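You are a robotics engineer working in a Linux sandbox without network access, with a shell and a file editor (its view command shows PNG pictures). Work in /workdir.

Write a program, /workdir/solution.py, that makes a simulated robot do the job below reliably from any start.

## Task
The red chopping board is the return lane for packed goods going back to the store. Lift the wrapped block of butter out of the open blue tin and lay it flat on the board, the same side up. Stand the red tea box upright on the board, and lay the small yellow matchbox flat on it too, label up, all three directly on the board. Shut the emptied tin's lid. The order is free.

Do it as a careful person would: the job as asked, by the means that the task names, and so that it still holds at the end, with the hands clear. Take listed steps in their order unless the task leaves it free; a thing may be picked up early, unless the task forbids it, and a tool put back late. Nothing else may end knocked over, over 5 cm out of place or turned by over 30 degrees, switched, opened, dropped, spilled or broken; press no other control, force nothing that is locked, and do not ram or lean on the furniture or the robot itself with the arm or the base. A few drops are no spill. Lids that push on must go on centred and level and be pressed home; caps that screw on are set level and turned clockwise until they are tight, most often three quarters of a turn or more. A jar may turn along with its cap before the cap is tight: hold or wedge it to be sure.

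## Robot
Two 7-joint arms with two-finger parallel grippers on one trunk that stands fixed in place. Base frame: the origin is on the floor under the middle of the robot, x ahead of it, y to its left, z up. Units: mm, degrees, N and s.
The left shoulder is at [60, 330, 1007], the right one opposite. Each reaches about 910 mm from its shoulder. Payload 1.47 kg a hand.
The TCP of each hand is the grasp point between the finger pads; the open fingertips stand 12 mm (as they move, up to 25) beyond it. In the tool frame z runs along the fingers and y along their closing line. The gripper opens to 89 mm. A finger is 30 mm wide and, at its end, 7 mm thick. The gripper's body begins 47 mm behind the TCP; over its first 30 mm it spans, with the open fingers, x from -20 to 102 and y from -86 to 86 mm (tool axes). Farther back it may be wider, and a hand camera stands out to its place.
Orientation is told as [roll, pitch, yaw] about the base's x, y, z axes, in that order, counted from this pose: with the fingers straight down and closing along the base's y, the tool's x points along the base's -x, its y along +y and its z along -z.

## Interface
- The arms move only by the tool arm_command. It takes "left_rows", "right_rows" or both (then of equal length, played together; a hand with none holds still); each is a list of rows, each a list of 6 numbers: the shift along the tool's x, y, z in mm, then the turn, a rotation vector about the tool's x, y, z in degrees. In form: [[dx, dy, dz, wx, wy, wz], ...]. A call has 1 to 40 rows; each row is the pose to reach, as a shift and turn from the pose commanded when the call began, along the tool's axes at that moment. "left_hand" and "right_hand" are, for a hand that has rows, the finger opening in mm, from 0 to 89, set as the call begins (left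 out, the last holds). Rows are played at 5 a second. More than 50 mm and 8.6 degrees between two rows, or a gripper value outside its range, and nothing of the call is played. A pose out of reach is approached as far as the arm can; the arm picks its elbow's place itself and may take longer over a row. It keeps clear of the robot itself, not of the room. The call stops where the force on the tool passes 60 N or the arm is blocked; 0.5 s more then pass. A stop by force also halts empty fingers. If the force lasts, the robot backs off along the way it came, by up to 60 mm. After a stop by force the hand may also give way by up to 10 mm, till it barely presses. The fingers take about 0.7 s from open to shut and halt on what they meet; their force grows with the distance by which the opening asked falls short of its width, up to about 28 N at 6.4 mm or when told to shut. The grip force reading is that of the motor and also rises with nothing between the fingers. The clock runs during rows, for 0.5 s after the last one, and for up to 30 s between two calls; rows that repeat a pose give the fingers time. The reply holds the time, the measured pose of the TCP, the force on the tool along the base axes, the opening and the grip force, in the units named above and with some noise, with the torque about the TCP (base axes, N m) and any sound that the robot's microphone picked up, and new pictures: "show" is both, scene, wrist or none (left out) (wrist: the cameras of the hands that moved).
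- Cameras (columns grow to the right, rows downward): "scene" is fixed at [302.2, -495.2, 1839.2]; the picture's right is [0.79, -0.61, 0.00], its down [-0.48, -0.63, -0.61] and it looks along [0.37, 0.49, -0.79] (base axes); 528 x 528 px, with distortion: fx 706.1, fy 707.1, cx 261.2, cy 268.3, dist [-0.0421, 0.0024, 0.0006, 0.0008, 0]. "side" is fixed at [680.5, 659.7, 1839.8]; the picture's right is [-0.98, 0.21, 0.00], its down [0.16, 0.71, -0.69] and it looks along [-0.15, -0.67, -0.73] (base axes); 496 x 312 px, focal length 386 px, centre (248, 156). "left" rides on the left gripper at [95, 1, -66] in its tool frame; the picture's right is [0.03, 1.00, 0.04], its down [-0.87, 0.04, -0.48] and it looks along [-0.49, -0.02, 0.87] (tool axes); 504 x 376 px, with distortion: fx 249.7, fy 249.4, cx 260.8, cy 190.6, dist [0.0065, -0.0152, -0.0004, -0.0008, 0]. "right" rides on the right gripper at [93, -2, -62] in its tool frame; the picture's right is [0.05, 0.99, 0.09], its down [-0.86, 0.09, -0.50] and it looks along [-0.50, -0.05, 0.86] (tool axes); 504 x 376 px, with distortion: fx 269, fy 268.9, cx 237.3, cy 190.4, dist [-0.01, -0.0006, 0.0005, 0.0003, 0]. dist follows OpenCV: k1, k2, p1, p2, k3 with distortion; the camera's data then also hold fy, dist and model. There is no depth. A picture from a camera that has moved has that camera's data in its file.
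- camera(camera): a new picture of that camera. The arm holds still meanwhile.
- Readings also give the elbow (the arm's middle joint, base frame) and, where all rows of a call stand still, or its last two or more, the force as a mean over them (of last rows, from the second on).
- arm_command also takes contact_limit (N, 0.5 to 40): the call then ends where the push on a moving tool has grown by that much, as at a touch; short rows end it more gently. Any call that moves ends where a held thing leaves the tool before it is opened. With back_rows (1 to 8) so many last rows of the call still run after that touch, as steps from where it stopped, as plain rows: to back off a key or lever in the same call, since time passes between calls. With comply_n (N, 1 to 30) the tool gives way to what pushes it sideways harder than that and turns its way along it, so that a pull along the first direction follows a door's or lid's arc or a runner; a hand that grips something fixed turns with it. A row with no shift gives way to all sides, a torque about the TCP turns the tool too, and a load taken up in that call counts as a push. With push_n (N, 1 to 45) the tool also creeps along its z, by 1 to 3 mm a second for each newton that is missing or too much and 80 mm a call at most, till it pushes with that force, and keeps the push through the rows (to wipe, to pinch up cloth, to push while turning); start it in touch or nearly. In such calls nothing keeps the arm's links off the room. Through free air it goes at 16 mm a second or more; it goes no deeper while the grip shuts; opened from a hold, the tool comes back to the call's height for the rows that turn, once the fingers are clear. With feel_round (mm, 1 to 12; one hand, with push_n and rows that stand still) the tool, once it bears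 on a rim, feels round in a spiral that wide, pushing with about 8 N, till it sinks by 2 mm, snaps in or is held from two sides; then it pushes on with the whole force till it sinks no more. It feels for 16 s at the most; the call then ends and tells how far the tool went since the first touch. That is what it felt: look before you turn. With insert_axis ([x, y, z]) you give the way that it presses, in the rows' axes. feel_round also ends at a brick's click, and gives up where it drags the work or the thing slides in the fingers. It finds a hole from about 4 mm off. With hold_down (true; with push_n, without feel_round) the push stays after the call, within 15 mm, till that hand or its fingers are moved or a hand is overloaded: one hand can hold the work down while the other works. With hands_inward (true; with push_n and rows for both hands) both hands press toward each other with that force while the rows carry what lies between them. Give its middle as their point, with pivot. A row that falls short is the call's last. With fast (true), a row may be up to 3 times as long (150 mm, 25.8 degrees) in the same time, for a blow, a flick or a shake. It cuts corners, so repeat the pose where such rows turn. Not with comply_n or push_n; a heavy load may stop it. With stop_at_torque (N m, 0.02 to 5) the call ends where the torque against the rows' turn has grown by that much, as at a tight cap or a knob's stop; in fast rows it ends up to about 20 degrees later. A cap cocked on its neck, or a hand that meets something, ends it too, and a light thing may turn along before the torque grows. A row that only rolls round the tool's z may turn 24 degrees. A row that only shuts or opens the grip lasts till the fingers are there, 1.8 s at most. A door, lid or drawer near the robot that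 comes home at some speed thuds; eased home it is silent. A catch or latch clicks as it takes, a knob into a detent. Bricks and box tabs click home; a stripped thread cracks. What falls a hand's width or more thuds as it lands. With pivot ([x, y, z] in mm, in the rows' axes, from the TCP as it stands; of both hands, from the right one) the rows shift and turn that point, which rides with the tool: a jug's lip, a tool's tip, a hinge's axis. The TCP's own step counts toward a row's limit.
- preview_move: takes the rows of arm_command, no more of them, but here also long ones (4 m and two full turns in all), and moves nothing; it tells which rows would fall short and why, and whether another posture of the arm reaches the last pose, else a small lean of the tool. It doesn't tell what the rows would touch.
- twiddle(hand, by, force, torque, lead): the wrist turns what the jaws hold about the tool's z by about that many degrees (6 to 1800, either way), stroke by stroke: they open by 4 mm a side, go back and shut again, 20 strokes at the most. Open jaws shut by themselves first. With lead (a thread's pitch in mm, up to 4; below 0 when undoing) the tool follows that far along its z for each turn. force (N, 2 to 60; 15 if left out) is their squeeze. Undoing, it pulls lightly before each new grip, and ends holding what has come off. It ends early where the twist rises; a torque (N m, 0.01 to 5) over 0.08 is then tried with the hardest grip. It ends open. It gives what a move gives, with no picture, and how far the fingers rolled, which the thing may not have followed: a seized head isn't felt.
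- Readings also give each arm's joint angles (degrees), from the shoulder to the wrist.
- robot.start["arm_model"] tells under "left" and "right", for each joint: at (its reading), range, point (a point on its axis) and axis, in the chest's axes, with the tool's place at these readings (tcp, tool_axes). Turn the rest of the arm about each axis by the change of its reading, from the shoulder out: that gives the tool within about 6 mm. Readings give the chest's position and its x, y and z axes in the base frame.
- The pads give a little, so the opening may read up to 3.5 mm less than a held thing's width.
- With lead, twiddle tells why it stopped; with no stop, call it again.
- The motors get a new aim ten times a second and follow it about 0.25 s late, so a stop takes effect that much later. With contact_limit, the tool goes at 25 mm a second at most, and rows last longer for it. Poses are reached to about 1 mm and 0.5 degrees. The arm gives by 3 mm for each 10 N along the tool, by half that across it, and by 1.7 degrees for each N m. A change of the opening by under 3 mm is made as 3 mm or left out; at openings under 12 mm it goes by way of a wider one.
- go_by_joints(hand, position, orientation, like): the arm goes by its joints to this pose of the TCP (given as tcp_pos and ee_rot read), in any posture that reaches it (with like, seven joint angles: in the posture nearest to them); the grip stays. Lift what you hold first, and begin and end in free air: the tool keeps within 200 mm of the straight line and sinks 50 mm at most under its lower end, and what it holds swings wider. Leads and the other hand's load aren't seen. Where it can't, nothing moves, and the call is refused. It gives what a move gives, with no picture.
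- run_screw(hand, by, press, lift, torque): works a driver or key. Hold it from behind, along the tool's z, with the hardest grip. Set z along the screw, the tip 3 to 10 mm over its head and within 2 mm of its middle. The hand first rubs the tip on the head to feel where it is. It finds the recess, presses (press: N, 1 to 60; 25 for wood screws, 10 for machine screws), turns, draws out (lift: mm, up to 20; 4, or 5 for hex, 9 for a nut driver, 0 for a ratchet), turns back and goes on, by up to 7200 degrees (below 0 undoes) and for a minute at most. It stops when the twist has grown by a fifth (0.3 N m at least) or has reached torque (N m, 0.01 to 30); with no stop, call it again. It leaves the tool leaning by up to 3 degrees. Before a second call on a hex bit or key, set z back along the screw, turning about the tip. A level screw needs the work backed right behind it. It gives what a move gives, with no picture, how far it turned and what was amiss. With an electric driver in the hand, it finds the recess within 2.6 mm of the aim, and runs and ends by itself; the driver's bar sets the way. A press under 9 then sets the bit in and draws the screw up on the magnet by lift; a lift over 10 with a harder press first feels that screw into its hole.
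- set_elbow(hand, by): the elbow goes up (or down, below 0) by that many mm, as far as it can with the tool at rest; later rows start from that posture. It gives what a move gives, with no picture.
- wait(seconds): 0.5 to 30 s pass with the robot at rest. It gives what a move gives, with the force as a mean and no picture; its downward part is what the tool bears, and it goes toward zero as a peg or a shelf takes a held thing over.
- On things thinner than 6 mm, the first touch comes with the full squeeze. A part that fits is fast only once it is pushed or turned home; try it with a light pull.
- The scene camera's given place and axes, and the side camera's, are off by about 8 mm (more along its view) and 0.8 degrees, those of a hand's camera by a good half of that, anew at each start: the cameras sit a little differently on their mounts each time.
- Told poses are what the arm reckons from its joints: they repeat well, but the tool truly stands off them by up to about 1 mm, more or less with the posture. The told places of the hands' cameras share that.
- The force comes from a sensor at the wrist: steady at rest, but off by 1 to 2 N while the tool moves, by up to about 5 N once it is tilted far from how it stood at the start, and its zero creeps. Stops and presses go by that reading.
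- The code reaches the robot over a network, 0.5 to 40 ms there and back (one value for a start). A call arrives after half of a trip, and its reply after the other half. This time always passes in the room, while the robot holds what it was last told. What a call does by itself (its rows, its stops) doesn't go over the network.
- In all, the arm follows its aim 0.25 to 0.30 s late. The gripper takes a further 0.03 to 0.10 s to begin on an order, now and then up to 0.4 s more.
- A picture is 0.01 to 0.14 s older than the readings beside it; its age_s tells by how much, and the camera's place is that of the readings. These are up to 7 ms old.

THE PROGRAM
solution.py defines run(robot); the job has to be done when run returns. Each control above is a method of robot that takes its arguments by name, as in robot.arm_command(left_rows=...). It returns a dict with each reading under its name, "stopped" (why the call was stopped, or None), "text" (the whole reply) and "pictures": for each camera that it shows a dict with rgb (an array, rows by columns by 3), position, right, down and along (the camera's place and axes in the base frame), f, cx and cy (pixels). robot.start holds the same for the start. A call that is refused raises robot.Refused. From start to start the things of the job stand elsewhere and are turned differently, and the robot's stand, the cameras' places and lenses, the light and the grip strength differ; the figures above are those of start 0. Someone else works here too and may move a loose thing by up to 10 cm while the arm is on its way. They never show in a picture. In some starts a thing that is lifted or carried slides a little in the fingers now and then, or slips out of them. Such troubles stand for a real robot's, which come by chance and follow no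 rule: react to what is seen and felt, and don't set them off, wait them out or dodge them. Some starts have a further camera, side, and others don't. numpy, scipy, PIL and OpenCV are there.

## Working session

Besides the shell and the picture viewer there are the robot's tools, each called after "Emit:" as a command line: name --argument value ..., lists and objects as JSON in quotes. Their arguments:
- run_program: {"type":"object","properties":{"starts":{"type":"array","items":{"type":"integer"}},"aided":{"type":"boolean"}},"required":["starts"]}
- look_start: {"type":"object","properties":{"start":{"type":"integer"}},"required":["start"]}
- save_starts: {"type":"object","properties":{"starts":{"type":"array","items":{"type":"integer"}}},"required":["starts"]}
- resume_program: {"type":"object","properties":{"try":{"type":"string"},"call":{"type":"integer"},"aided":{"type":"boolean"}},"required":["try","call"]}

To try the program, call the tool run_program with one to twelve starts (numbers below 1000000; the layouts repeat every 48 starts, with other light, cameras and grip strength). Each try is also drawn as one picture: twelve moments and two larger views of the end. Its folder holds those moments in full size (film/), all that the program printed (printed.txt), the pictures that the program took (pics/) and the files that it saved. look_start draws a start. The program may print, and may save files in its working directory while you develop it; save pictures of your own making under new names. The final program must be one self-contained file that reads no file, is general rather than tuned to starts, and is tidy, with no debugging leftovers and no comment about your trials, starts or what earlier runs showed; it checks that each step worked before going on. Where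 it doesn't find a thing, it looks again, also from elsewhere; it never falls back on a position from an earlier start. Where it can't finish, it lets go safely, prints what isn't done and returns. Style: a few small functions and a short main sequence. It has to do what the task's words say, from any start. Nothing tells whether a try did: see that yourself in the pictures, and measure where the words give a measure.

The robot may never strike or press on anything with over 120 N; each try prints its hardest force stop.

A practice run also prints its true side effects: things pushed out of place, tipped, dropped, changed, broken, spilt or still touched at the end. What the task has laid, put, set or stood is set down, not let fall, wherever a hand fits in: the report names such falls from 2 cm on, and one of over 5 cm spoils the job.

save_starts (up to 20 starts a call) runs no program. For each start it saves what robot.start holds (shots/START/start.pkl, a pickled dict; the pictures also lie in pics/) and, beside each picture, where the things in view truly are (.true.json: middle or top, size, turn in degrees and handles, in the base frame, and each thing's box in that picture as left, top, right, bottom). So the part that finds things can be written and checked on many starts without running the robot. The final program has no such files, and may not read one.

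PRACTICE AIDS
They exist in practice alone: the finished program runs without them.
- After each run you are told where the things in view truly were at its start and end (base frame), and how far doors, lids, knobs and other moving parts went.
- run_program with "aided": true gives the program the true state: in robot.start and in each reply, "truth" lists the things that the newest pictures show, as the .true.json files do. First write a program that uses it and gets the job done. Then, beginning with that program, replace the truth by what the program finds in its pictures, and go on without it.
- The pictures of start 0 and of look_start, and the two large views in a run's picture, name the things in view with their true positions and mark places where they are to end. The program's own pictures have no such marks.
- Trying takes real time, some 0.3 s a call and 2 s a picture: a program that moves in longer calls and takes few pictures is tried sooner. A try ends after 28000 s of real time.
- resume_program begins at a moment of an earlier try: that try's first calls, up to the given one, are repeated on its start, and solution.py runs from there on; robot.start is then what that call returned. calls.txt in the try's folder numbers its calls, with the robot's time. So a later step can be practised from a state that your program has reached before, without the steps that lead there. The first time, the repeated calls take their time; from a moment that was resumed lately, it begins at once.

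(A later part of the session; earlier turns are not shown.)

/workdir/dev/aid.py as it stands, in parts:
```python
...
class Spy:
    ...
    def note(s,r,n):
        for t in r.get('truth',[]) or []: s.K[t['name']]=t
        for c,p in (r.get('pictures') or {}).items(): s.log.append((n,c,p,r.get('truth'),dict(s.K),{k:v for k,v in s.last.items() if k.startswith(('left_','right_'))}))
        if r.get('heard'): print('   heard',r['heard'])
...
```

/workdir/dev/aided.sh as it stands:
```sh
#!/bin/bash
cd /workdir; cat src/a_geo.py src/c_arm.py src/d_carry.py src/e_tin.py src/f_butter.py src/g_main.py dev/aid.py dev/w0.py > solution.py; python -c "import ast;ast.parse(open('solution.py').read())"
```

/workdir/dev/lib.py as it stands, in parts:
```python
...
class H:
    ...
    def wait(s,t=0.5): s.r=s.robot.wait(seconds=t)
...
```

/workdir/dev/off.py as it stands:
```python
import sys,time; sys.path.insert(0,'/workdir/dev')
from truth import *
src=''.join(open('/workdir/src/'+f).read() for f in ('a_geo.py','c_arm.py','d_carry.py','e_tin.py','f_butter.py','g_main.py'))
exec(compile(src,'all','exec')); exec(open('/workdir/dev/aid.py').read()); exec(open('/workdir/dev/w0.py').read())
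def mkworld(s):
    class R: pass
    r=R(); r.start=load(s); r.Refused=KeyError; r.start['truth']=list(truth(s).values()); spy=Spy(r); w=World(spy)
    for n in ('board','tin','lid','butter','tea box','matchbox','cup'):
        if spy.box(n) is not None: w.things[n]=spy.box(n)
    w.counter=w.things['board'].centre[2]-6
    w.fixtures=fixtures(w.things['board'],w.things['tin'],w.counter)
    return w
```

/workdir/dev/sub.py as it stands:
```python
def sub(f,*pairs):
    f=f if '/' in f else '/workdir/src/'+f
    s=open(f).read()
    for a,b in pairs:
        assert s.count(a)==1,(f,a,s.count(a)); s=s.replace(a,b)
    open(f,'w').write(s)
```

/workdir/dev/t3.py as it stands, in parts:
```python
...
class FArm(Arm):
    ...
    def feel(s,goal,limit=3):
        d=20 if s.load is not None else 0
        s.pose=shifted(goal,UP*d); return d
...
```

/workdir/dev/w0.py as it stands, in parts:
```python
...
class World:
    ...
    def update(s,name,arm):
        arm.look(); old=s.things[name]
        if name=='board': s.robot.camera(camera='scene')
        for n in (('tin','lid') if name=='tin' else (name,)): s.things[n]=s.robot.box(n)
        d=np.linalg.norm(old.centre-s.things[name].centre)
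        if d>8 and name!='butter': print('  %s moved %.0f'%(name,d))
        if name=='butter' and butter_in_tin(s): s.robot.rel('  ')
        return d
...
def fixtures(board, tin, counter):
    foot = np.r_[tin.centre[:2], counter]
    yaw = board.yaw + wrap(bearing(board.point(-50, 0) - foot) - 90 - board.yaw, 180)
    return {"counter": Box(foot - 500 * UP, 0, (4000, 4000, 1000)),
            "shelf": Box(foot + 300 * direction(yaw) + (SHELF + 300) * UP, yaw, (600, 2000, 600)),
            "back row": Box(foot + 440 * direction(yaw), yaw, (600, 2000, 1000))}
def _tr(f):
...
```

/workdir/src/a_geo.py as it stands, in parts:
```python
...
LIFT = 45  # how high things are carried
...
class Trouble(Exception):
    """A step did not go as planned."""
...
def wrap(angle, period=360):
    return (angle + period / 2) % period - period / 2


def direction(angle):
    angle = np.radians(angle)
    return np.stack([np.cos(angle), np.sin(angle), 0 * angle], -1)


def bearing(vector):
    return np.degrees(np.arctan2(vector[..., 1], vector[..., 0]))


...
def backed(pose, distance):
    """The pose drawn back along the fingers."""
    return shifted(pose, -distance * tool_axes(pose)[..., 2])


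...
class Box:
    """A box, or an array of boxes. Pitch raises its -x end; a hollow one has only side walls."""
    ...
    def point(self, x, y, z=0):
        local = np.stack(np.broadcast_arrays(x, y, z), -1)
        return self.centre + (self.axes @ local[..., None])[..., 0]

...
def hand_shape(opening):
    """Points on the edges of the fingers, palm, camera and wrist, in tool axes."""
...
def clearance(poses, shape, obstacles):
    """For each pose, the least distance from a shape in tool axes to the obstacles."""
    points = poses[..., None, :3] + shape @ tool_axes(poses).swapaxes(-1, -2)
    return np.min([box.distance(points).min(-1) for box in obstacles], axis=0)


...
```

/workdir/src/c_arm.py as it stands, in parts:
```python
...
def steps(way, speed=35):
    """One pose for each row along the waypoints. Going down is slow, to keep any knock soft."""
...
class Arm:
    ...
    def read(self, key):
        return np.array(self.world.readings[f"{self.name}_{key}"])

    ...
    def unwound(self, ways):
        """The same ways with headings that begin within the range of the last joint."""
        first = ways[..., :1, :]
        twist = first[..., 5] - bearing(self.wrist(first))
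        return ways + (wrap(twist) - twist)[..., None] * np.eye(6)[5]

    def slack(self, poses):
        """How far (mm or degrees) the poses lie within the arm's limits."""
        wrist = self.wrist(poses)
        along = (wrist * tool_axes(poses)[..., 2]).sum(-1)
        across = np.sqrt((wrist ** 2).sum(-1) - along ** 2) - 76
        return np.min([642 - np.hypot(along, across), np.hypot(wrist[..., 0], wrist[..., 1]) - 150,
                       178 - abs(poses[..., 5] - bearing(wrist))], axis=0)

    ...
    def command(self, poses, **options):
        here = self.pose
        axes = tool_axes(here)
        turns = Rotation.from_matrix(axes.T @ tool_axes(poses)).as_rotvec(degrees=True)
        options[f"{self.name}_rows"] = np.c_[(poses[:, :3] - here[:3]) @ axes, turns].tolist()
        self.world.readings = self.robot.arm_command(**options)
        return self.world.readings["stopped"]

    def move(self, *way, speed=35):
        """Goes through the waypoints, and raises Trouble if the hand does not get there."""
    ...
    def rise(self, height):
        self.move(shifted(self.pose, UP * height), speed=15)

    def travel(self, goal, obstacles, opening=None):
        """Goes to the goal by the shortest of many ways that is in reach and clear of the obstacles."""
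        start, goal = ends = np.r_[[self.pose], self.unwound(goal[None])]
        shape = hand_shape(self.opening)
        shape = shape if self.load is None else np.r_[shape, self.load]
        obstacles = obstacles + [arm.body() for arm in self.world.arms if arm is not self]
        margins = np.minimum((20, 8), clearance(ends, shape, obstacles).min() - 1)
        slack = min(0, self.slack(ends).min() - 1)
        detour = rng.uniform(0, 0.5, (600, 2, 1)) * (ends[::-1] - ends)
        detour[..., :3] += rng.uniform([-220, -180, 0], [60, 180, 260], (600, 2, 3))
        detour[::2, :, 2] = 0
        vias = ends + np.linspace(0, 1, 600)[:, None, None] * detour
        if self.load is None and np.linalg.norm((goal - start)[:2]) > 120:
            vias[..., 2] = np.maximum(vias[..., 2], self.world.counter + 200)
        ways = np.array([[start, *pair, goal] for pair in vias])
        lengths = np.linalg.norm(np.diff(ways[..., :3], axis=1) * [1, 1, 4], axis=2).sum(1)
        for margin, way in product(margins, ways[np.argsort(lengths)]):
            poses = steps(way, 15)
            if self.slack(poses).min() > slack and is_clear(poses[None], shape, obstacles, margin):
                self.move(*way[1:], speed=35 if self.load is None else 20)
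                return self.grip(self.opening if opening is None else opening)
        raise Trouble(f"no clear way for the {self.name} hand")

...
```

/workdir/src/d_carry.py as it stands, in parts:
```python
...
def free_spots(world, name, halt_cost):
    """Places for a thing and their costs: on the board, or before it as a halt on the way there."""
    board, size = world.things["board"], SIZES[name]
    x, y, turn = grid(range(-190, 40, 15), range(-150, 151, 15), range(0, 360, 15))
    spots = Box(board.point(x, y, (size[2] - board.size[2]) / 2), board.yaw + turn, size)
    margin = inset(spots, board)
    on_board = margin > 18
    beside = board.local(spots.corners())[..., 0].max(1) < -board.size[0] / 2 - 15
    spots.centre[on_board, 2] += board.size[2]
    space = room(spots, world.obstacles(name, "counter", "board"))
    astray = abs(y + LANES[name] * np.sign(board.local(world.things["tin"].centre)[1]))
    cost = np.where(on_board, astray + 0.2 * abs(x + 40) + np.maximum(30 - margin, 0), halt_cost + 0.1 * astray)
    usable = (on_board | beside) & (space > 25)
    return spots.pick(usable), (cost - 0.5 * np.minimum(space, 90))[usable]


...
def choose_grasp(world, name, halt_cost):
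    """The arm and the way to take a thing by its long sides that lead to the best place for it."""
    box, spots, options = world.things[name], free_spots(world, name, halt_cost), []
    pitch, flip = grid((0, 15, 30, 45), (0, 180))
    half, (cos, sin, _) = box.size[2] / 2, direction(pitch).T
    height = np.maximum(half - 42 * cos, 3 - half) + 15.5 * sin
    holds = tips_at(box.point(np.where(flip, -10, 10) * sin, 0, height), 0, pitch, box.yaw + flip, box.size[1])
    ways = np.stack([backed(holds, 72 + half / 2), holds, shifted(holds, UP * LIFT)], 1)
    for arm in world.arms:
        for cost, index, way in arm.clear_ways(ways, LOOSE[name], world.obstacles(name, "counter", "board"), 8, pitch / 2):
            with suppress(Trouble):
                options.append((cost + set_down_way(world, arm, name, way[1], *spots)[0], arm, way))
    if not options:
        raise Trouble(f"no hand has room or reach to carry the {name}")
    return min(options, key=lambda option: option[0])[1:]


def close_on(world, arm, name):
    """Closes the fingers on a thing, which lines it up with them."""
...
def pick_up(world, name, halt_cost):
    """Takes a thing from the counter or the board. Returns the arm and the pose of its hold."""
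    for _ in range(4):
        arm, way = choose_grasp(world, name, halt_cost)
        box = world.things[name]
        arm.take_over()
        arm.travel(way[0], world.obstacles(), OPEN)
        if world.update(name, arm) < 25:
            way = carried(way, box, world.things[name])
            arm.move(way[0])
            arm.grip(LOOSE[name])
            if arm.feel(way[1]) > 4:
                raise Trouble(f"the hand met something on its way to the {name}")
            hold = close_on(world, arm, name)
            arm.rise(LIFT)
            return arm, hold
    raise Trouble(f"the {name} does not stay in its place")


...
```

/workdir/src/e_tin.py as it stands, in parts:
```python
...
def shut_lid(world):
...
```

View /workdir/runs/022_start0/film.png

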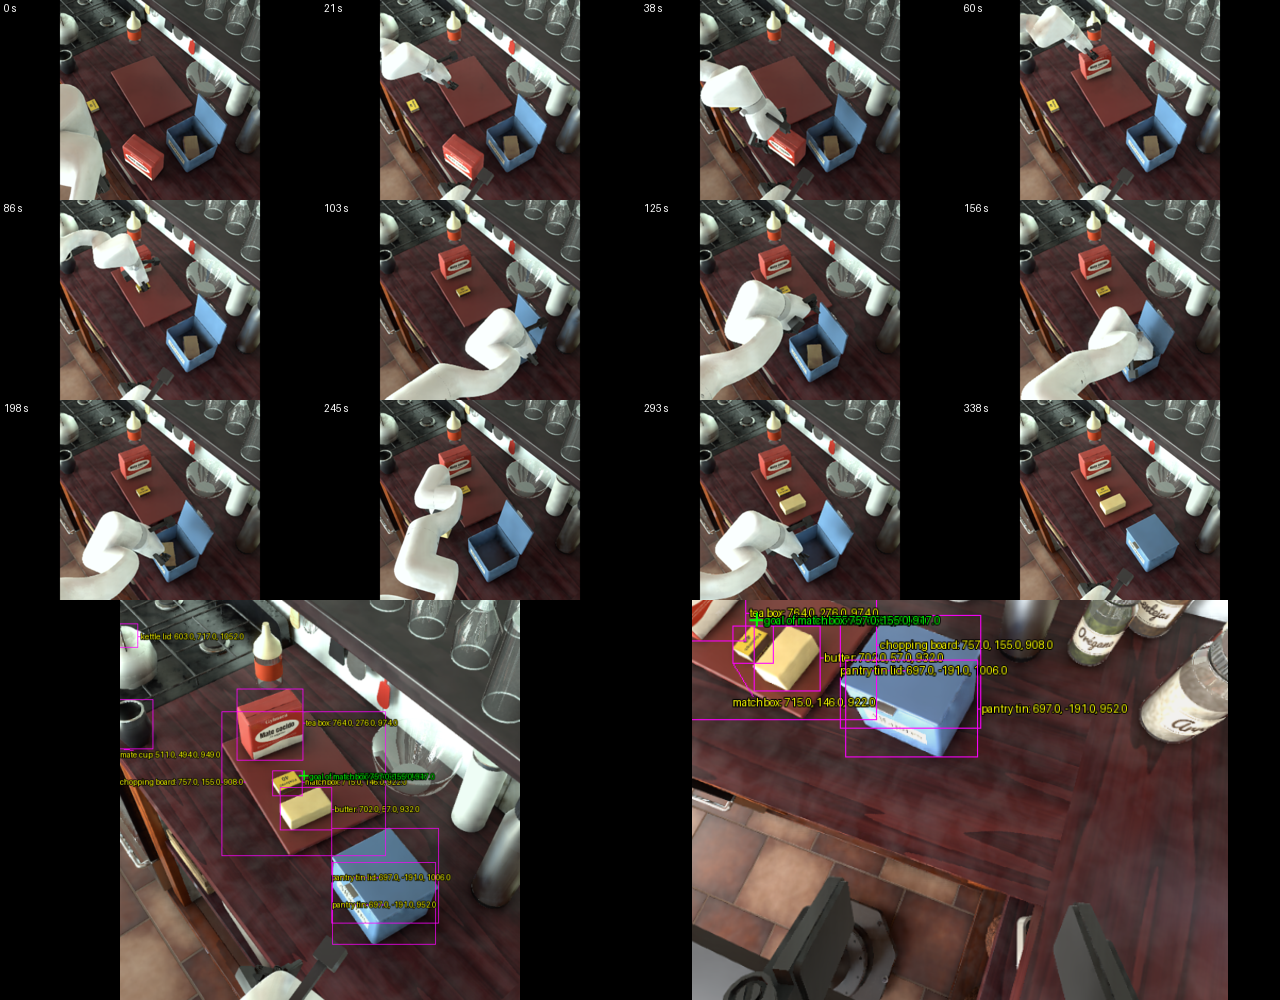

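```bash
cd /workdir && timeout 550 python dev/t3.py | grep TROUBLE; ls -la runs/022_start0; sed -n 15,26p runs/022_start0/calls.txt
```

```text
1 t:L30[-25 120] m:L0[-40 -15] TROUBLE butter no clear way for the left hand rows 159 7s
2 t:L30[-25 120] m:L0[-40 -15] TROUBLE butter no clear way for the left hand rows 154 7s
6 t:L30[-25 120] m:L0[-40 -15] TROUBLE butter no clear way for the left hand rows 123 4s
14 t:R45[-55  90] m:R0[-25 -45] TROUBLE butter no clear way for the right hand rows 132 6s
19 t:R30[-25 120] m:R15[-40 -15] b:R0[-190  -75] b:R0[ -40 -105] pull 75 TROUBLE lid no clear way for the right hand rows 317 4s
31 t:R45[-55  90] m:R30[ 35 -15] b:R0[-190 -120] b:R0[ -40 -105] pull 75 TROUBLE lid no clear way for the right hand rows 404 5s
32 t:L30[-25 120] m:L0[-40 -15] TROUBLE butter no clear way for the left hand rows 139 4s
33 t:R15[-190  -60] t:L45[-55  90] m:L0[-40 -75] b:R0[-190 -135] b:R0[-190 -120] b:R0[-190 -120] TROUBLE butter the butter did not get onto the board rows 564 6s
total 31308
drwxr-xr-x  4 agent agent     4096 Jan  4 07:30 .
drwxr-xr-x 37 agent agent     4096 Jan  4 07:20 ..
-rw-r--r--  1 agent agent     3899 Jan  1  1970 calls.txt
drwxr-xr-x  2 agent agent     4096 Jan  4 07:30 film
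-rw-r--r--  1 agent agent  1417300 Jan  1  1970 film.png
-rw-r--r--  1 agent agent 30571282 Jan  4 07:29 log.pkl
drwxr-xr-x  2 agent agent     4096 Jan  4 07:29 pics
-rw-r--r--  1 agent agent      933 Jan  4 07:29 printed.txt
-rw-r--r--  1 agent agent    40741 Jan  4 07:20 solution.py
15 27.5 s camera
16 32.1 s arm_command
17 32.1 s camera
18 32.8 s arm_command
19 36.5 s arm_command
20 37.5 s arm_command
21 38.4 s arm_command
22 42.1 s arm_command
23 42.1 s camera
24 42.2 s camera
25 42.2 s camera
26 42.2 s camera
```

```bash
cd /workdir && python - <<'E'
exec(open('dev/sub.py').read())
sub('/workdir/dev/w0.py',('Box(foot + 440 * direction(yaw), yaw, (600, 2000, 1000))','Box(board.point(410, 0), board.yaw, (600, 2000, 1000))'),
('wrap(bearing(board.point(-50, 0) - foot) - 90 - board.yaw, 180)','np.clip(wrap(bearing(board.point(-50, 0) - foot) - 90 - board.yaw, 180), -12, 12)'))
sub('d_carry.py',('8, pitch / 2)','8, abs(pitch - 20) / 2)'))
sub('c_arm.py',('''        if self.load is None and np.linalg.norm((goal - start)[:2]) > 120:
            vias[..., 2] = np.maximum(vias[..., 2], self.world.counter + 200)
''','''        floor = self.world.counter + 190 * (self.load is None and np.linalg.norm((goal - start)[:2]) > 120)
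        vias[::3, :, 2] = np.maximum(vias[::3, :, 2], floor)
'''),('ways[np.argsort(lengths)]','ways[np.lexsort((lengths, vias[..., 2].min(1) < floor))]'))
E
timeout 550 python dev/t3.py | grep TROUBLE
cat src/a_geo.py src/c_arm.py dev/aid.py > solution.py && cat >> solution.py <<'E'
class W: pass
def run(robot):
    robot=Spy(robot); w=W(); w.robot=robot; w.readings=robot.wait(seconds=0.5); a=Arm(w,'left')
    g=backed(a.pose,-102); print(a.pose,a.read('ft_force'),a.read('joint angles'))
    for i in range(5):
        st=a.command(steps([a.pose,g],5),contact_limit=3); print((st or '')[:20],np.linalg.norm((a.pose-g)[:3]).round(1),a.read('ft_force'),a.read('wrist_torque'))
    robot.camera(camera='left'); robot.camera(camera='side')
E
```

```text
33 t:L30[-25 120] m:L15[-40 -15] b:R0[-190 -150] b:L15[ -40 -105] pull 93 TROUBLE lid the right hand has no room or reach rows 480 2s
```

Emit:
resume_program --try "runs/022_start0" --call 18 --aided true

```text
start 0: the program ran to its end; ended at 41 s after 8 calls; force stops 0; side effects: tea box is still touched; picture: runs/023_start0/film.png
truly, at the start (base frame, mm): butter middle [696.0, -201.0, 924.0], turned 56.0 degrees; chopping board middle [757.0, 155.0, 908.0], turned 172.0 degrees; tea box middle [519.0, -134.0, 962.0], turned 106.0 degrees; matchbox middle [497.0, 220.0, 910.0], turned -96.0 degrees; pantry tin lid middle [763.0, -198.0, 1069.0], turned to 88.6 degrees (shut 0.0, open 105.0); matchbox tray middle [497.0, 220.0, 907.0], slid to 0.0 (shut 0.0, open 38.0)
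truly, at the end (base frame, mm): butter middle [696.0, -201.0, 924.0], turned 56.0 degrees; chopping board middle [757.0, 155.0, 908.0], turned 172.0 degrees; tea box middle [559.0, -99.0, 961.0], turned 105.0 degrees; matchbox middle [497.0, 220.0, 910.0], turned -96.0 degrees; pantry tin lid middle [763.0, -198.0, 1069.0], turned to 88.6 degrees (shut 0.0, open 105.0); pantry tin middle [697.0, -191.0, 952.0], turned -96.0 degrees; matchbox tray middle [497.0, 220.0, 907.0], slid to 0.0 (shut 0.0, open 38.0); thermos flask middle [889.0, -313.0, 1039.0], turned -134.0 degrees
truly, parts that move: pantry tin lid turns from 0 (shut) to 105 (open) degrees: 88.6 at the start, 88.6 to 88.6 on the way, 88.6 at the end; matchbox tray slides from 0 (shut) to 38 (open) mm: 0 at the start, 0 to 0 on the way, 0 at the end
[ 503.9  -80.3 1097.2    0.2   30.   -74.1] [-0.4 -0.7  0.6] [  4.9   7.1  34.6  98.4  16.7  52.1 -43.3]
stopped in row 15 (l 35.9 [-0.7 -0.1  1. ] [ 0.1 -0.1  0.1]
stopped in row 3 (le 35.3 [-0.6 -0.4  1.3] [ 0.1 -0.1  0.1]
stopped in row 2 (le 34.6 [-0.3 -0.3  1.9] [ 0.1 -0.1  0. ]
stopped in row 2 (le 34.7 [-0.5 -0.3  1.9] [ 0.2 -0.1  0.1]
stopped in row 2 (le 34.0 [-0.7 -0.9  2.5] [ 0.2 -0.1  0.1]
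```

```bash
cd /workdir && python - <<'E'
exec(open('dev/sub.py').read())
sub('d_carry.py',('''            if arm.feel(way[1]) > 4:
                raise Trouble(f"the hand met something on its way to the {name}")
            hold = close_on(world, arm, name)
            arm.rise(LIFT)
            return arm, hold
    raise Trouble(f"the {name} does not stay in its place")''','''            if arm.feel(way[1]) < 4 and world.update(name, arm) < 12:
                hold = close_on(world, arm, name)
                arm.rise(LIFT)
                return arm, hold
            arm.move(way[0], speed=15)
            world.update(name, arm)
    raise Trouble(f"the fingers did not get round the {name}")'''))
sub('e_tin.py',('''    if arm.feel(way[1]) > 4:
        raise Trouble("the hand did not get over''','''    if arm.feel(way[1]) > 4 or world.update("tin", arm) > 12:
        raise Trouble("the hand did not get over'''))
sub('/workdir/dev/aid.py',("s.log.append((n,c,p,","s.log.append((n,c,dict(p,rgb=cv2.imencode('.png',np.array(p['rgb']))[1]),"))
E
cat > dev/t5.py <<'E'
exec(open('/workdir/dev/t3.py').read())
def bw(s,ways,op,obs,*a):
    ways=s.unwound(ways); print(s.slack(ways))
    for k,v in {**w.things,**w.fixtures}.items(): print(k,clearance(ways,hand_shape(op),[v]).min(1))
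    raise SystemExit
FArm.best_way=bw; shut_lid(w)
E
python dev/t5.py 33
```

```text
33 t:L30[-25 120] m:L15[-40 -15] b:R0[-190 -150] b:L15[ -40 -105] pull 93 TROUBLE lid the right hand has no room or reach rows 488 2s
[[ 83.3  79.9 101.6 102.5 103.4 104.4 105.2 105.8 106. ]
 [ 82.   82.3  82.   81.6  81.1  80.7  80.3  80.   79.9]]
board [145.4 199.8]
tin [17. 17.]
lid [-1.3 -1.3]
butter [160.6 232. ]
tea box [330.8 442.4]
matchbox [230.1 323.4]
counter [75.6 75.6]
shelf [56.8 56.8]
back row [-16.2 -36.4]
```

```bash
cd /workdir && python - <<'E'
exec(open('dev/sub.py').read())
sub('/workdir/dev/w0.py',(''',
            "back row": Box(board.point(410, 0), board.yaw, (600, 2000, 1000))''',''))
sub('d_carry.py',('range(-190, 40, 15)','range(-190, 21, 15)'))
E
timeout 550 python dev/t3.py | grep TROUBLE; dev/aided.sh
```

```text
(no output)
```

Emit:
run_program --starts '[1,2,10,11,19,31]' --aided true

```text
start 1: the program ran to its end; ended at 551 s after 325 calls; force stops 0; side effects: steel mate tipped; butter broken; steel mate was pushed out of place; picture: runs/024_start1/film.png
truly, at the start (base frame, mm): butter middle [641.0, 362.0, 920.0], turned -125.0 degrees; chopping board middle [440.0, 660.0, 904.0], turned -143.0 degrees; tea box middle [483.0, 286.0, 958.0], turned -167.0 degrees; matchbox middle [234.0, 808.0, 906.0], turned -82.0 degrees; pantry tin lid middle [678.0, 441.0, 1063.0], turned to 103.7 degrees (shut 0.0, open 105.0)
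truly, at the end (base frame, mm): 
truly, parts that move: pantry tin lid turns from 0 (shut) to 105 (open) degrees: 103.7 at the start, 103.7 to 105 on the way, 105 at the end; matchbox tray slides from 0 (shut) to 38 (open) mm: 0 at the start, 0 to 0 on the way, 0 at the end; gas cooker oven knob turns from 0 (shut) to 210 (open) degrees: -0 at the start, -0 to -0 on the way, -0 at the end
is now the measured one
bring_to_board: no hand has room or reach to carry the matchbox
bring_to_board: no hand has room or reach to carry the matchbox
bring_to_board: no hand has room or reach to carry the matchbox
   butter [ -2.6 -15.9] 1 tin [629.7 373.5] 54 lid 104
pull_tin left t=110 call 79
   butter [ -2.  -16.7] 1 tin [585.7 312.5] 54 lid 104
push_butter left t=132 call 89
   butter [ -2.6 -15.9] 1 tin [585.7 312.5] 54 lid 104
push_butter left t=162 call 100
   butter [ -2.8 -17.3] 1 tin [586.7 312.5] 54 lid 104
push_butter left t=194 call 112
   butter [-4.1 -7. ] 3 tin [585.7 312.5] 54 lid 104
push_butter left t=224 call 124
   butter [-5.8 14. ] 8 tin [583.7 313.5] 54 lid 104
push_butter left t=248 call 135
   butter [-5.3  8.2] 13 tin [584.7 313.5] 54 lid 104
push_butter left t=272 call 145
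   butter [-2.3 -3.9] 24 tin [585.2 313.2] 54 lid 104
grasp_butter left t=294 call 154
bring_to_board: stopped in row 6 (left hand): the held thing left the tool; the commanded pose is now the measured one
   butter [-2.8 -6.7] 38 tin [585.2 314.2] 54 lid 104
bring_to_board: the fingers did not close on the butter
   butter [-2.8 -6.7] 41 tin [585.2 314.2] 54 lid 104
bring_to_board: the fingers did not close on the butter
   butter [-2.  -6.1] 41 tin [585.2 314.2] 54 lid 104
bring_to_board: the fingers did not close on the butter
   butter [-2.  -6.1] 41 tin [585.2 314.2] 54 lid 104
   butter [-2.5 -5.9] 41 tin [628.7 373.5] 54 lid 104
push_tin_back t=400 call 217
bring_to_board: no hand has room or reach to carry the matchbox
bring_to_board: no hand has room or reach to carry the matchbox
bring_to_board: no hand has room or reach to carry the matchbox
bring_to_board: no hand has room or reach to carry the matchbox
   butter [-2.5 -5.9] 41 tin [628.7 373.5] 54 lid 104
pull_tin left t=423 call 249
   butter [-2.9 -3.7] 41 tin [584.7 313.5] 54 lid 104
bring_to_board: the fingers did not close on the butter
   butter [-2.5 -5.9] 42 tin [584.7 314.5] 54 lid 104
bring_to_board: the fingers did not close on the butter
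   butter [-0.9 -4.7] 42 tin [584.7 313.5] 54 lid 105
bring_to_board: the fingers did not close on the butter
   butter [ 0.5 -4.9] 42 tin [584.7 313.5] 54 lid 105
bring_to_board: the fingers did not close on the butter
   butter [ 0.5 -4.9] 42 tin [584.7 313.5] 54 lid 105
   butter [-1.7 -5.3] 42 tin [629.7 373.5] 54 lid 105
push_tin_back t=547 call 320
Not done: the matchbox is not on the board; the butter is not on the board; the lid is not shut

start 2: the program ran to its end; ended at 371 s after 222 calls; force stops 0; side effects: butter was dragged, not carried; picture: runs/024_start2/film.png
truly, at the start (base frame, mm): butter middle [641.0, 400.0, 918.0], turned 122.0 degrees; chopping board middle [448.0, 672.0, 902.0], turned -133.0 degrees; tea box middle [456.0, 413.0, 956.0], turned -55.0 degrees; matchbox middle [206.0, 827.0, 904.0], turned -36.0 degrees; pantry tin lid middle [706.0, 441.0, 1064.0], turned to 87.3 degrees (shut 0.0, open 105.0)
truly, at the end (base frame, mm): 
truly, parts that move: pantry tin lid turns from 0 (shut) to 105 (open) degrees: 87.3 at the start, 87.3 to 105 on the way, 105 at the end; matchbox tray slides from 0 (shut) to 38 (open) mm: 0 at the start, 0 to 0 on the way, 0 at the end; gas cooker oven knob turns from 0 (shut) to 210 (open) degrees: 0 at the start, 0 to 0 on the way, 0 at the end
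touch error 0.9
pick_up tea box t=41 call 22
put_down left tea box t=53 call 30
pick_up matchbox t=68 call 38
put_down left matchbox t=85 call 48
   butter [-12.7   1.2] 89 tin [652.3 405.9] 33 lid 87
pull_tin left t=104 call 59
   butter [-12.2   1. ] -90 tin [588.8 365.6] 32 lid 87
open_lid left t=120 call 69
   butter [-12.2   1. ] -90 tin [588.8 365.6] 32 lid 100
push_butter left t=149 call 81
   butter [-26.8   0.2] -81 tin [586.1 368.6] 38 lid 105
push_butter left t=177 call 92
   butter [-25.6  14.6] -79 tin [586.1 368.6] 38 lid 105
push_butter left t=207 call 104
   butter [-27.8  19.4] -83 tin [585.9 368.9] 38 lid 105
push_butter left t=236 call 115
   butter [-34.  18.] -90 tin [590. 371.] 37 lid 105
bring_to_board: no finger gets down beside the butter
   butter [-34.  18.] -90 tin [590. 371.] 37 lid 105
bring_to_board: no finger gets down beside the butter
   butter [-34.  18.] -90 tin [590. 371.] 37 lid 105
bring_to_board: no finger gets down beside the butter
   butter [-34.  18.] -90 tin [590. 371.] 37 lid 105
bring_to_board: no finger gets down beside the butter
   butter [-34.  18.] -90 tin [590. 371.] 37 lid 105
   butter [-35.2  18. ] -90 tin [650.3 407.9] 33 lid 105
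push_tin_back t=293 call 158
   butter [-35.2  18. ] -90 tin [650.3 407.9] 33 lid 105
pull_tin left t=315 call 174
   butter [-34.1  19.7] -90 tin [587.3 366.9] 33 lid 105
bring_to_board: no finger gets down beside the butter
   butter [-34.1  19.7] -90 tin [587.3 366.9] 33 lid 105
bring_to_board: no finger gets down beside the butter
   butter [-34.1  19.7] -90 tin [587.3 366.9] 33 lid 105
bring_to_board: no finger gets down beside the butter
   butter [-34.1  19.7] -90 tin [587.3 366.9] 33 lid 105
bring_to_board: no finger gets down beside the butter
   butter [-34.1  19.7] -90 tin [587.3 366.9] 33 lid 105
   butter [-34.6  18.9] -90 tin [651.3 407.9] 33 lid 105
push_tin_back t=368 call 217
Not done: the butter is not on the board; the lid is not shut

start 10: the program crashed; ended at 702 s after 429 calls; force stops 0; side effects: butter was dropped, not set down; butter was let fall 11 cm into its place; picture: runs/024_start10/film.png
truly, at the start (base frame, mm): butter middle [698.0, -264.0, 928.0], turned 166.0 degrees; chopping board middle [774.0, 4.0, 912.0], turned 170.0 degrees; tea box middle [544.0, 78.0, 966.0], turned -165.0 degrees; matchbox middle [553.0, 208.0, 914.0], turned 144.0 degrees; pantry tin lid middle [776.0, -289.0, 1072.0], turned to 100.2 degrees (shut 0.0, open 105.0)
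truly, at the end (base frame, mm): 
truly, parts that move: pantry tin lid turns from 0 (shut) to 105 (open) degrees: 100.2 at the start, -0 to 105 on the way, -0 at the end; matchbox tray slides from 0 (shut) to 38 (open) mm: 0 at the start, 0 to 0 on the way, 0 at the end; gas cooker oven knob turns from 0 (shut) to 210 (open) degrees: 0 at the start, 0 to 0 on the way, 0 at the end; gas cooker small ring knob turns from 0 (shut) to 160 (open) degrees: -0 at the start, -0 to -0 on the way, -0 at the end
touch error 0.8
pick_up tea box t=40 call 22
put_down left tea box t=50 call 30
pick_up matchbox t=64 call 38
put_down left matchbox t=76 call 47
   butter [-1.4 14.5] -7 tin [ 697.6 -278.5] -7 lid 100
pull_tin right t=98 call 59
   butter [-4.6 15.1] -6 tin [ 623.6 -265.5] -7 lid 100
push_butter right t=121 call 69
   butter [-3.7 16.2] -6 tin [ 623.6 -265.5] -7 lid 100
push_butter right t=146 call 80
   butter [-2.4 14.3] -4 tin [ 623.6 -265.5] -7 lid 100
push_butter right t=167 call 90
   butter [-4.6  8. ] 3 tin [ 623.6 -265.5] -7 lid 100
push_butter right t=192 call 101
   butter [-1.4 -8.7] 17 tin [ 623.6 -265.5] -7 lid 100
push_butter right t=218 call 112
   butter [-4.6  8.7] 25 tin [ 626.5 -268.2] -7 lid 105
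push_butter right t=246 call 124
   butter [-0.4 -0.9] 34 tin [ 626.5 -268.2] -7 lid 105
grasp_butter right t=269 call 134
bring_to_board: stopped in row 10 (right hand): the held thing left the tool; the commanded pose is now the measured one
bring_to_board: the fingers did not get round the butter
bring_to_board: the fingers did not get round the butter
bring_to_board: the fingers did not get round the butter
   heard click
shut_lid t=501 call 287
push_tin_back t=514 call 295
bring_to_board: the fingers did not get round the butter
bring_to_board: the fingers did not get round the butter
bring_to_board: the fingers did not get round the butter
too long

start 11: the program ran to its end; ended at 487 s after 241 calls; force stops 0; side effects: none; picture: runs/024_start11/film.png
truly, at the start (base frame, mm): butter middle [717.0, -239.0, 918.0], turned -110.0 degrees; chopping board middle [818.0, 81.0, 902.0], turned 173.0 degrees; tea box middle [573.0, 65.0, 956.0], turned 86.0 degrees; matchbox middle [562.0, 355.0, 904.0], turned -165.0 degrees; pantry tin lid middle [797.0, -248.0, 1064.0], turned to 87.4 degrees (shut 0.0, open 105.0)
truly, at the end (base frame, mm): butter middle [768.0, -18.0, 926.0], turned -7.0 degrees; chopping board middle [819.0, 81.0, 902.0], turned 173.0 degrees; tea box middle [809.0, 203.0, 968.0], turned 173.0 degrees; matchbox middle [778.0, 71.0, 916.0], turned 173.0 degrees; pantry tin lid middle [732.0, -243.0, 1001.0], turned to -0.0 degrees (shut 0.0, open 105.0); mate cup middle [683.0, 408.0, 944.0], turned -136.0 degrees; pantry tin middle [732.0, -243.0, 946.0], turned -103.0 degrees
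truly, parts that move: pantry tin lid turns from 0 (shut) to 105 (open) degrees: 87.4 at the start, -0 to 105 on the way, -0 at the end; matchbox tray slides from 0 (shut) to 38 (open) mm: 0 at the start, 0 to 0 on the way, 0 at the end; gas cooker oven knob turns from 0 (shut) to 210 (open) degrees: -0 at the start, -0 to -0 on the way, -0 at the end
touch error 1.7
pick_up tea box t=42 call 22
put_down left tea box t=53 call 30
pick_up matchbox t=67 call 38
put_down left matchbox t=81 call 47
   butter [-16.3  -7.2] 82 tin [ 734.4 -235.4] -12 lid 87
pull_tin right t=103 call 59
   butter [-17.5  -6.4] 82 tin [ 660.4 -220.4] -12 lid 87
open_lid right t=120 call 69
   butter [-17.5  -6.4] 82 tin [ 660.4 -220.4] -12 lid 100
push_butter right t=145 call 80
  tin moved 9
   butter [-19.7  -7.6] 81 tin [ 651.9 -217.4] -14 lid 105
push_butter right t=171 call 91
  tin moved 10
   butter [-15.4  -9.9] 78 tin [ 660.6 -221.8] -16 lid 105
push_butter right t=192 call 101
   butter [-20.  -9.] 75 tin [ 659.8 -221.2] -17 lid 105
push_butter right t=214 call 112
   butter [-16.2 -11.8] 70 tin [ 662.  -224.6] -17 lid 105
push_butter right t=238 call 122
   butter [-23.4  -4.8] 76 tin [ 657.8 -219.2] -17 lid 105
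push_butter right t=270 call 134
  tin moved 13
   butter [-21.   -7.9] 74 tin [ 666.4 -229.3] -19 lid 105
push_butter right t=298 call 145
   butter [-13.7  -7.5] 68 tin [ 666.4 -230.3] -19 lid 105
push_butter right t=323 call 155
   butter [ -7.7 -13.5] 60 tin [ 669.9 -235.9] -20 lid 105
push_butter right t=345 call 165
   butter [ -0.7 -15.8] 53 tin [ 673.4 -241.5] -21 lid 105
push_butter right t=370 call 176
  tin moved 14
   butter [ -5.3 -13.5] 51 tin [ 666.2 -229.6] -23 lid 105
grasp_butter right t=394 call 186
put_down right butter t=413 call 197
pick_up butter t=426 call 205
put_down right butter t=438 call 214
   heard click
shut_lid t=471 call 228
push_tin_back t=484 call 236
Done.

start 19: the program ran to its end; ended at 547 s after 292 calls; force stops 0; side effects: butter was dragged, not carried; pressed on left worktop with the arm or base; picture: runs/024_start19/film.png
truly, at the start (base frame, mm): butter middle [497.0, -554.0, 922.0], turned -138.0 degrees; chopping board middle [725.0, -361.0, 906.0], turned 147.0 degrees; tea box middle [436.0, -308.0, 960.0], turned 86.0 degrees; matchbox middle [721.0, -62.0, 908.0], turned -172.0 degrees; pantry tin lid middle [543.0, -611.0, 1065.0], turned to 103.7 degrees (shut 0.0, open 105.0)
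truly, at the end (base frame, mm): 
truly, parts that move: pantry tin lid turns from 0 (shut) to 105 (open) degrees: 103.7 at the start, 103.7 to 105 on the way, 105 at the end; matchbox tray slides from 0 (shut) to 38 (open) mm: 0 at the start, 0 to 0 on the way, 0 at the end; gas cooker oven knob turns from 0 (shut) to 210 (open) degrees: -0 at the start, -0 to -0 on the way, -0 at the end; gas cooker small ring knob turns from 0 (shut) to 160 (open) degrees: -0 at the start, -0 to -0 on the way, -0 at the end
touch error 0.0
pick_up tea box t=41 call 22
put_down right tea box t=53 call 30
pick_up matchbox t=67 call 38
put_down right matchbox t=80 call 47
   butter [11.6 16.9] 80 tin [ 477.6 -560.3] -38 lid 104
pull_tin right t=98 call 58
   butter [12.4 18.5] 79 tin [ 418.9 -514.9] -38 lid 104
push_butter right t=118 call 67
  tin moved 10
   butter [11.6 17.6] 79 tin [ 423.6 -523.4] -33 lid 105
push_butter right t=145 call 78
   butter [18.4 15.9] 75 tin [ 423.8 -523.1] -34 lid 105
push_butter right t=173 call 89
   butter [28.7 13.1] 84 tin [ 423.8 -523.1] -34 lid 105
push_butter right t=198 call 99
   butter [32.3 13.1] 87 tin [ 423.8 -524.1] -34 lid 105
bring_to_board: no finger gets down beside the butter
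   butter [32.3 13.1] 87 tin [ 423.8 -524.1] -34 lid 105
bring_to_board: no finger gets down beside the butter
   butter [32.3 13.1] 87 tin [ 423.8 -524.1] -34 lid 105
bring_to_board: no finger gets down beside the butter
   butter [32.3 13.1] 87 tin [ 423.8 -524.1] -34 lid 105
bring_to_board: no finger gets down beside the butter
   butter [32.3 13.1] 87 tin [ 423.8 -524.1] -34 lid 105
   butter [31.  12.9] 88 tin [ 477.6 -560.3] -38 lid 105
push_tin_back t=254 call 142
   butter [31.  12.9] 88 tin [ 477.6 -560.3] -38 lid 105
pull_tin right t=276 call 158
   butter [31.7 13.3] 87 tin [ 417.9 -513.9] -38 lid 105
push_butter right t=305 call 172
   butter [31.7 13.3] 87 tin [ 417.9 -513.9] -38 lid 105
push_butter right t=340 call 187
   butter [31.7 13.3] 87 tin [ 417.9 -513.9] -38 lid 105
push_butter right t=377 call 202
   butter [31.7 13.3] 87 tin [ 417.9 -513.9] -38 lid 105
push_butter right t=412 call 216
   butter [31.7 13.3] 87 tin [ 417.9 -513.9] -38 lid 105
push_butter right t=451 call 231
   butter [31.8 13.5] 87 tin [ 417.6 -514.3] -38 lid 105
push_butter right t=483 call 243
   butter [32.5 20.3] 87 tin [ 419.9 -510.9] -38 lid 105
bring_to_board: no finger gets down beside the butter
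   butter [32.5 20.3] 87 tin [ 419.9 -510.9] -38 lid 105
bring_to_board: no finger gets down beside the butter
   butter [32.5 20.3] 87 tin [ 419.9 -510.9] -38 lid 105
bring_to_board: no finger gets down beside the butter
   butter [32.5 20.3] 87 tin [ 419.9 -510.9] -38 lid 105
bring_to_board: no finger gets down beside the butter
   butter [32.5 20.3] 87 tin [ 419.9 -510.9] -38 lid 105
   butter [31.3 20.7] 87 tin [ 477.6 -559.3] -38 lid 105
push_tin_back t=544 call 287
Not done: the butter is not on the board; the lid is not shut

start 31: the program ran to its end; ended at 572 s after 333 calls; force stops 0; side effects: tea box was dropped, not set down; tea box was let fall 21 cm into its place; picture: runs/024_start31/film.png
truly, at the start (base frame, mm): butter middle [374.0, -629.0, 921.0], turned -147.0 degrees; chopping board middle [665.0, -450.0, 905.0], turned 122.0 degrees; tea box middle [360.0, -454.0, 959.0], turned -72.0 degrees; matchbox middle [546.0, -174.0, 907.0], turned 10.0 degrees; pantry tin lid middle [412.0, -694.0, 1066.0], turned to 79.7 degrees (shut 0.0, open 105.0); matchbox tray middle [546.0, -174.0, 905.0], slid to 0.0 (shut 0.0, open 38.0); highball middle [439.0, -760.0, 1432.0], turned -144.0 degrees
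truly, at the end (base frame, mm): 
truly, parts that move: pantry tin lid turns from 0 (shut) to 105 (open) degrees: 79.7 at the start, -0 to 105 on the way, -0 at the end; matchbox tray slides from 0 (shut) to 38 (open) mm: 0 at the start, 0 to 0 on the way, 0 at the end; gas cooker oven knob turns from 0 (shut) to 210 (open) degrees: 0 at the start, 0 to 0 on the way, 0 at the end
touch error 1.5
bring_to_board: the fingers did not close on the tea box
   heard thud
  tea box moved 175
bring_to_board: the fingers did not close on the tea box
   heard thud
  tea box moved 62
bring_to_board: the fingers did not close on the tea box
   heard thud
  tea box moved 57
bring_to_board: the fingers did not close on the tea box
   heard thud
pick_up matchbox t=120 call 82
put_down right matchbox t=132 call 91
   butter [-18.7   4.6] 89 tin [ 380.6 -647.1] -56 lid 80
pull_tin right t=150 call 102
   butter [-21.5   7.7] 90 tin [ 338.6 -586.1] -56 lid 80
open_lid right t=167 call 112
   butter [-21.5   7.7] 90 tin [ 338.6 -586.1] -56 lid 101
push_butter right t=197 call 125
   butter [-17.5 -16.7] -88 tin [ 337.6 -586.1] -56 lid 101
push_butter right t=224 call 136
  tin moved 9
   butter [ -8.7 -10.3] 89 tin [ 346.4 -586.6] -57 lid 101
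push_butter right t=247 call 145
  tin moved 9
   butter [ -8.4 -11.1] 88 tin [ 352.9 -592.6] -55 lid 105
push_butter right t=272 call 155
   butter [-25.2  -6.7] 79 tin [ 349.6 -592.1] -56 lid 105
push_butter right t=296 call 165
   butter [-16.5 -10.8] 72 tin [ 351.1 -592.8] -56 lid 105
push_butter right t=321 call 175
   butter [  4.6 -15.1] 52 tin [ 350.1 -593.8] -56 lid 105
push_butter right t=346 call 186
   butter [-8.5 -0.9] 50 tin [ 350.4 -592.6] -57 lid 105
centre_butter right t=374 call 199
   butter [-2.4 -3.1] 39 tin [ 350.9 -592.3] -57 lid 105
grasp_butter right t=396 call 209
put_down right butter t=419 call 221
pick_up butter t=431 call 229
put_down right butter t=444 call 238
   heard click
shut_lid t=478 call 253
push_tin_back t=491 call 261
bring_to_board: the fingers did not close on the tea box
   heard thud
  tea box moved 66
bring_to_board: the fingers did not close on the tea box
   heard thud
  tea box moved 59
bring_to_board: the fingers did not close on the tea box
   heard thud
  tea box moved 59
bring_to_board: the fingers did not close on the tea box
   heard thud
shut_lid t=568 call 326
push_tin_back t=569 call 328
Not done: the tea box is not on the board
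```

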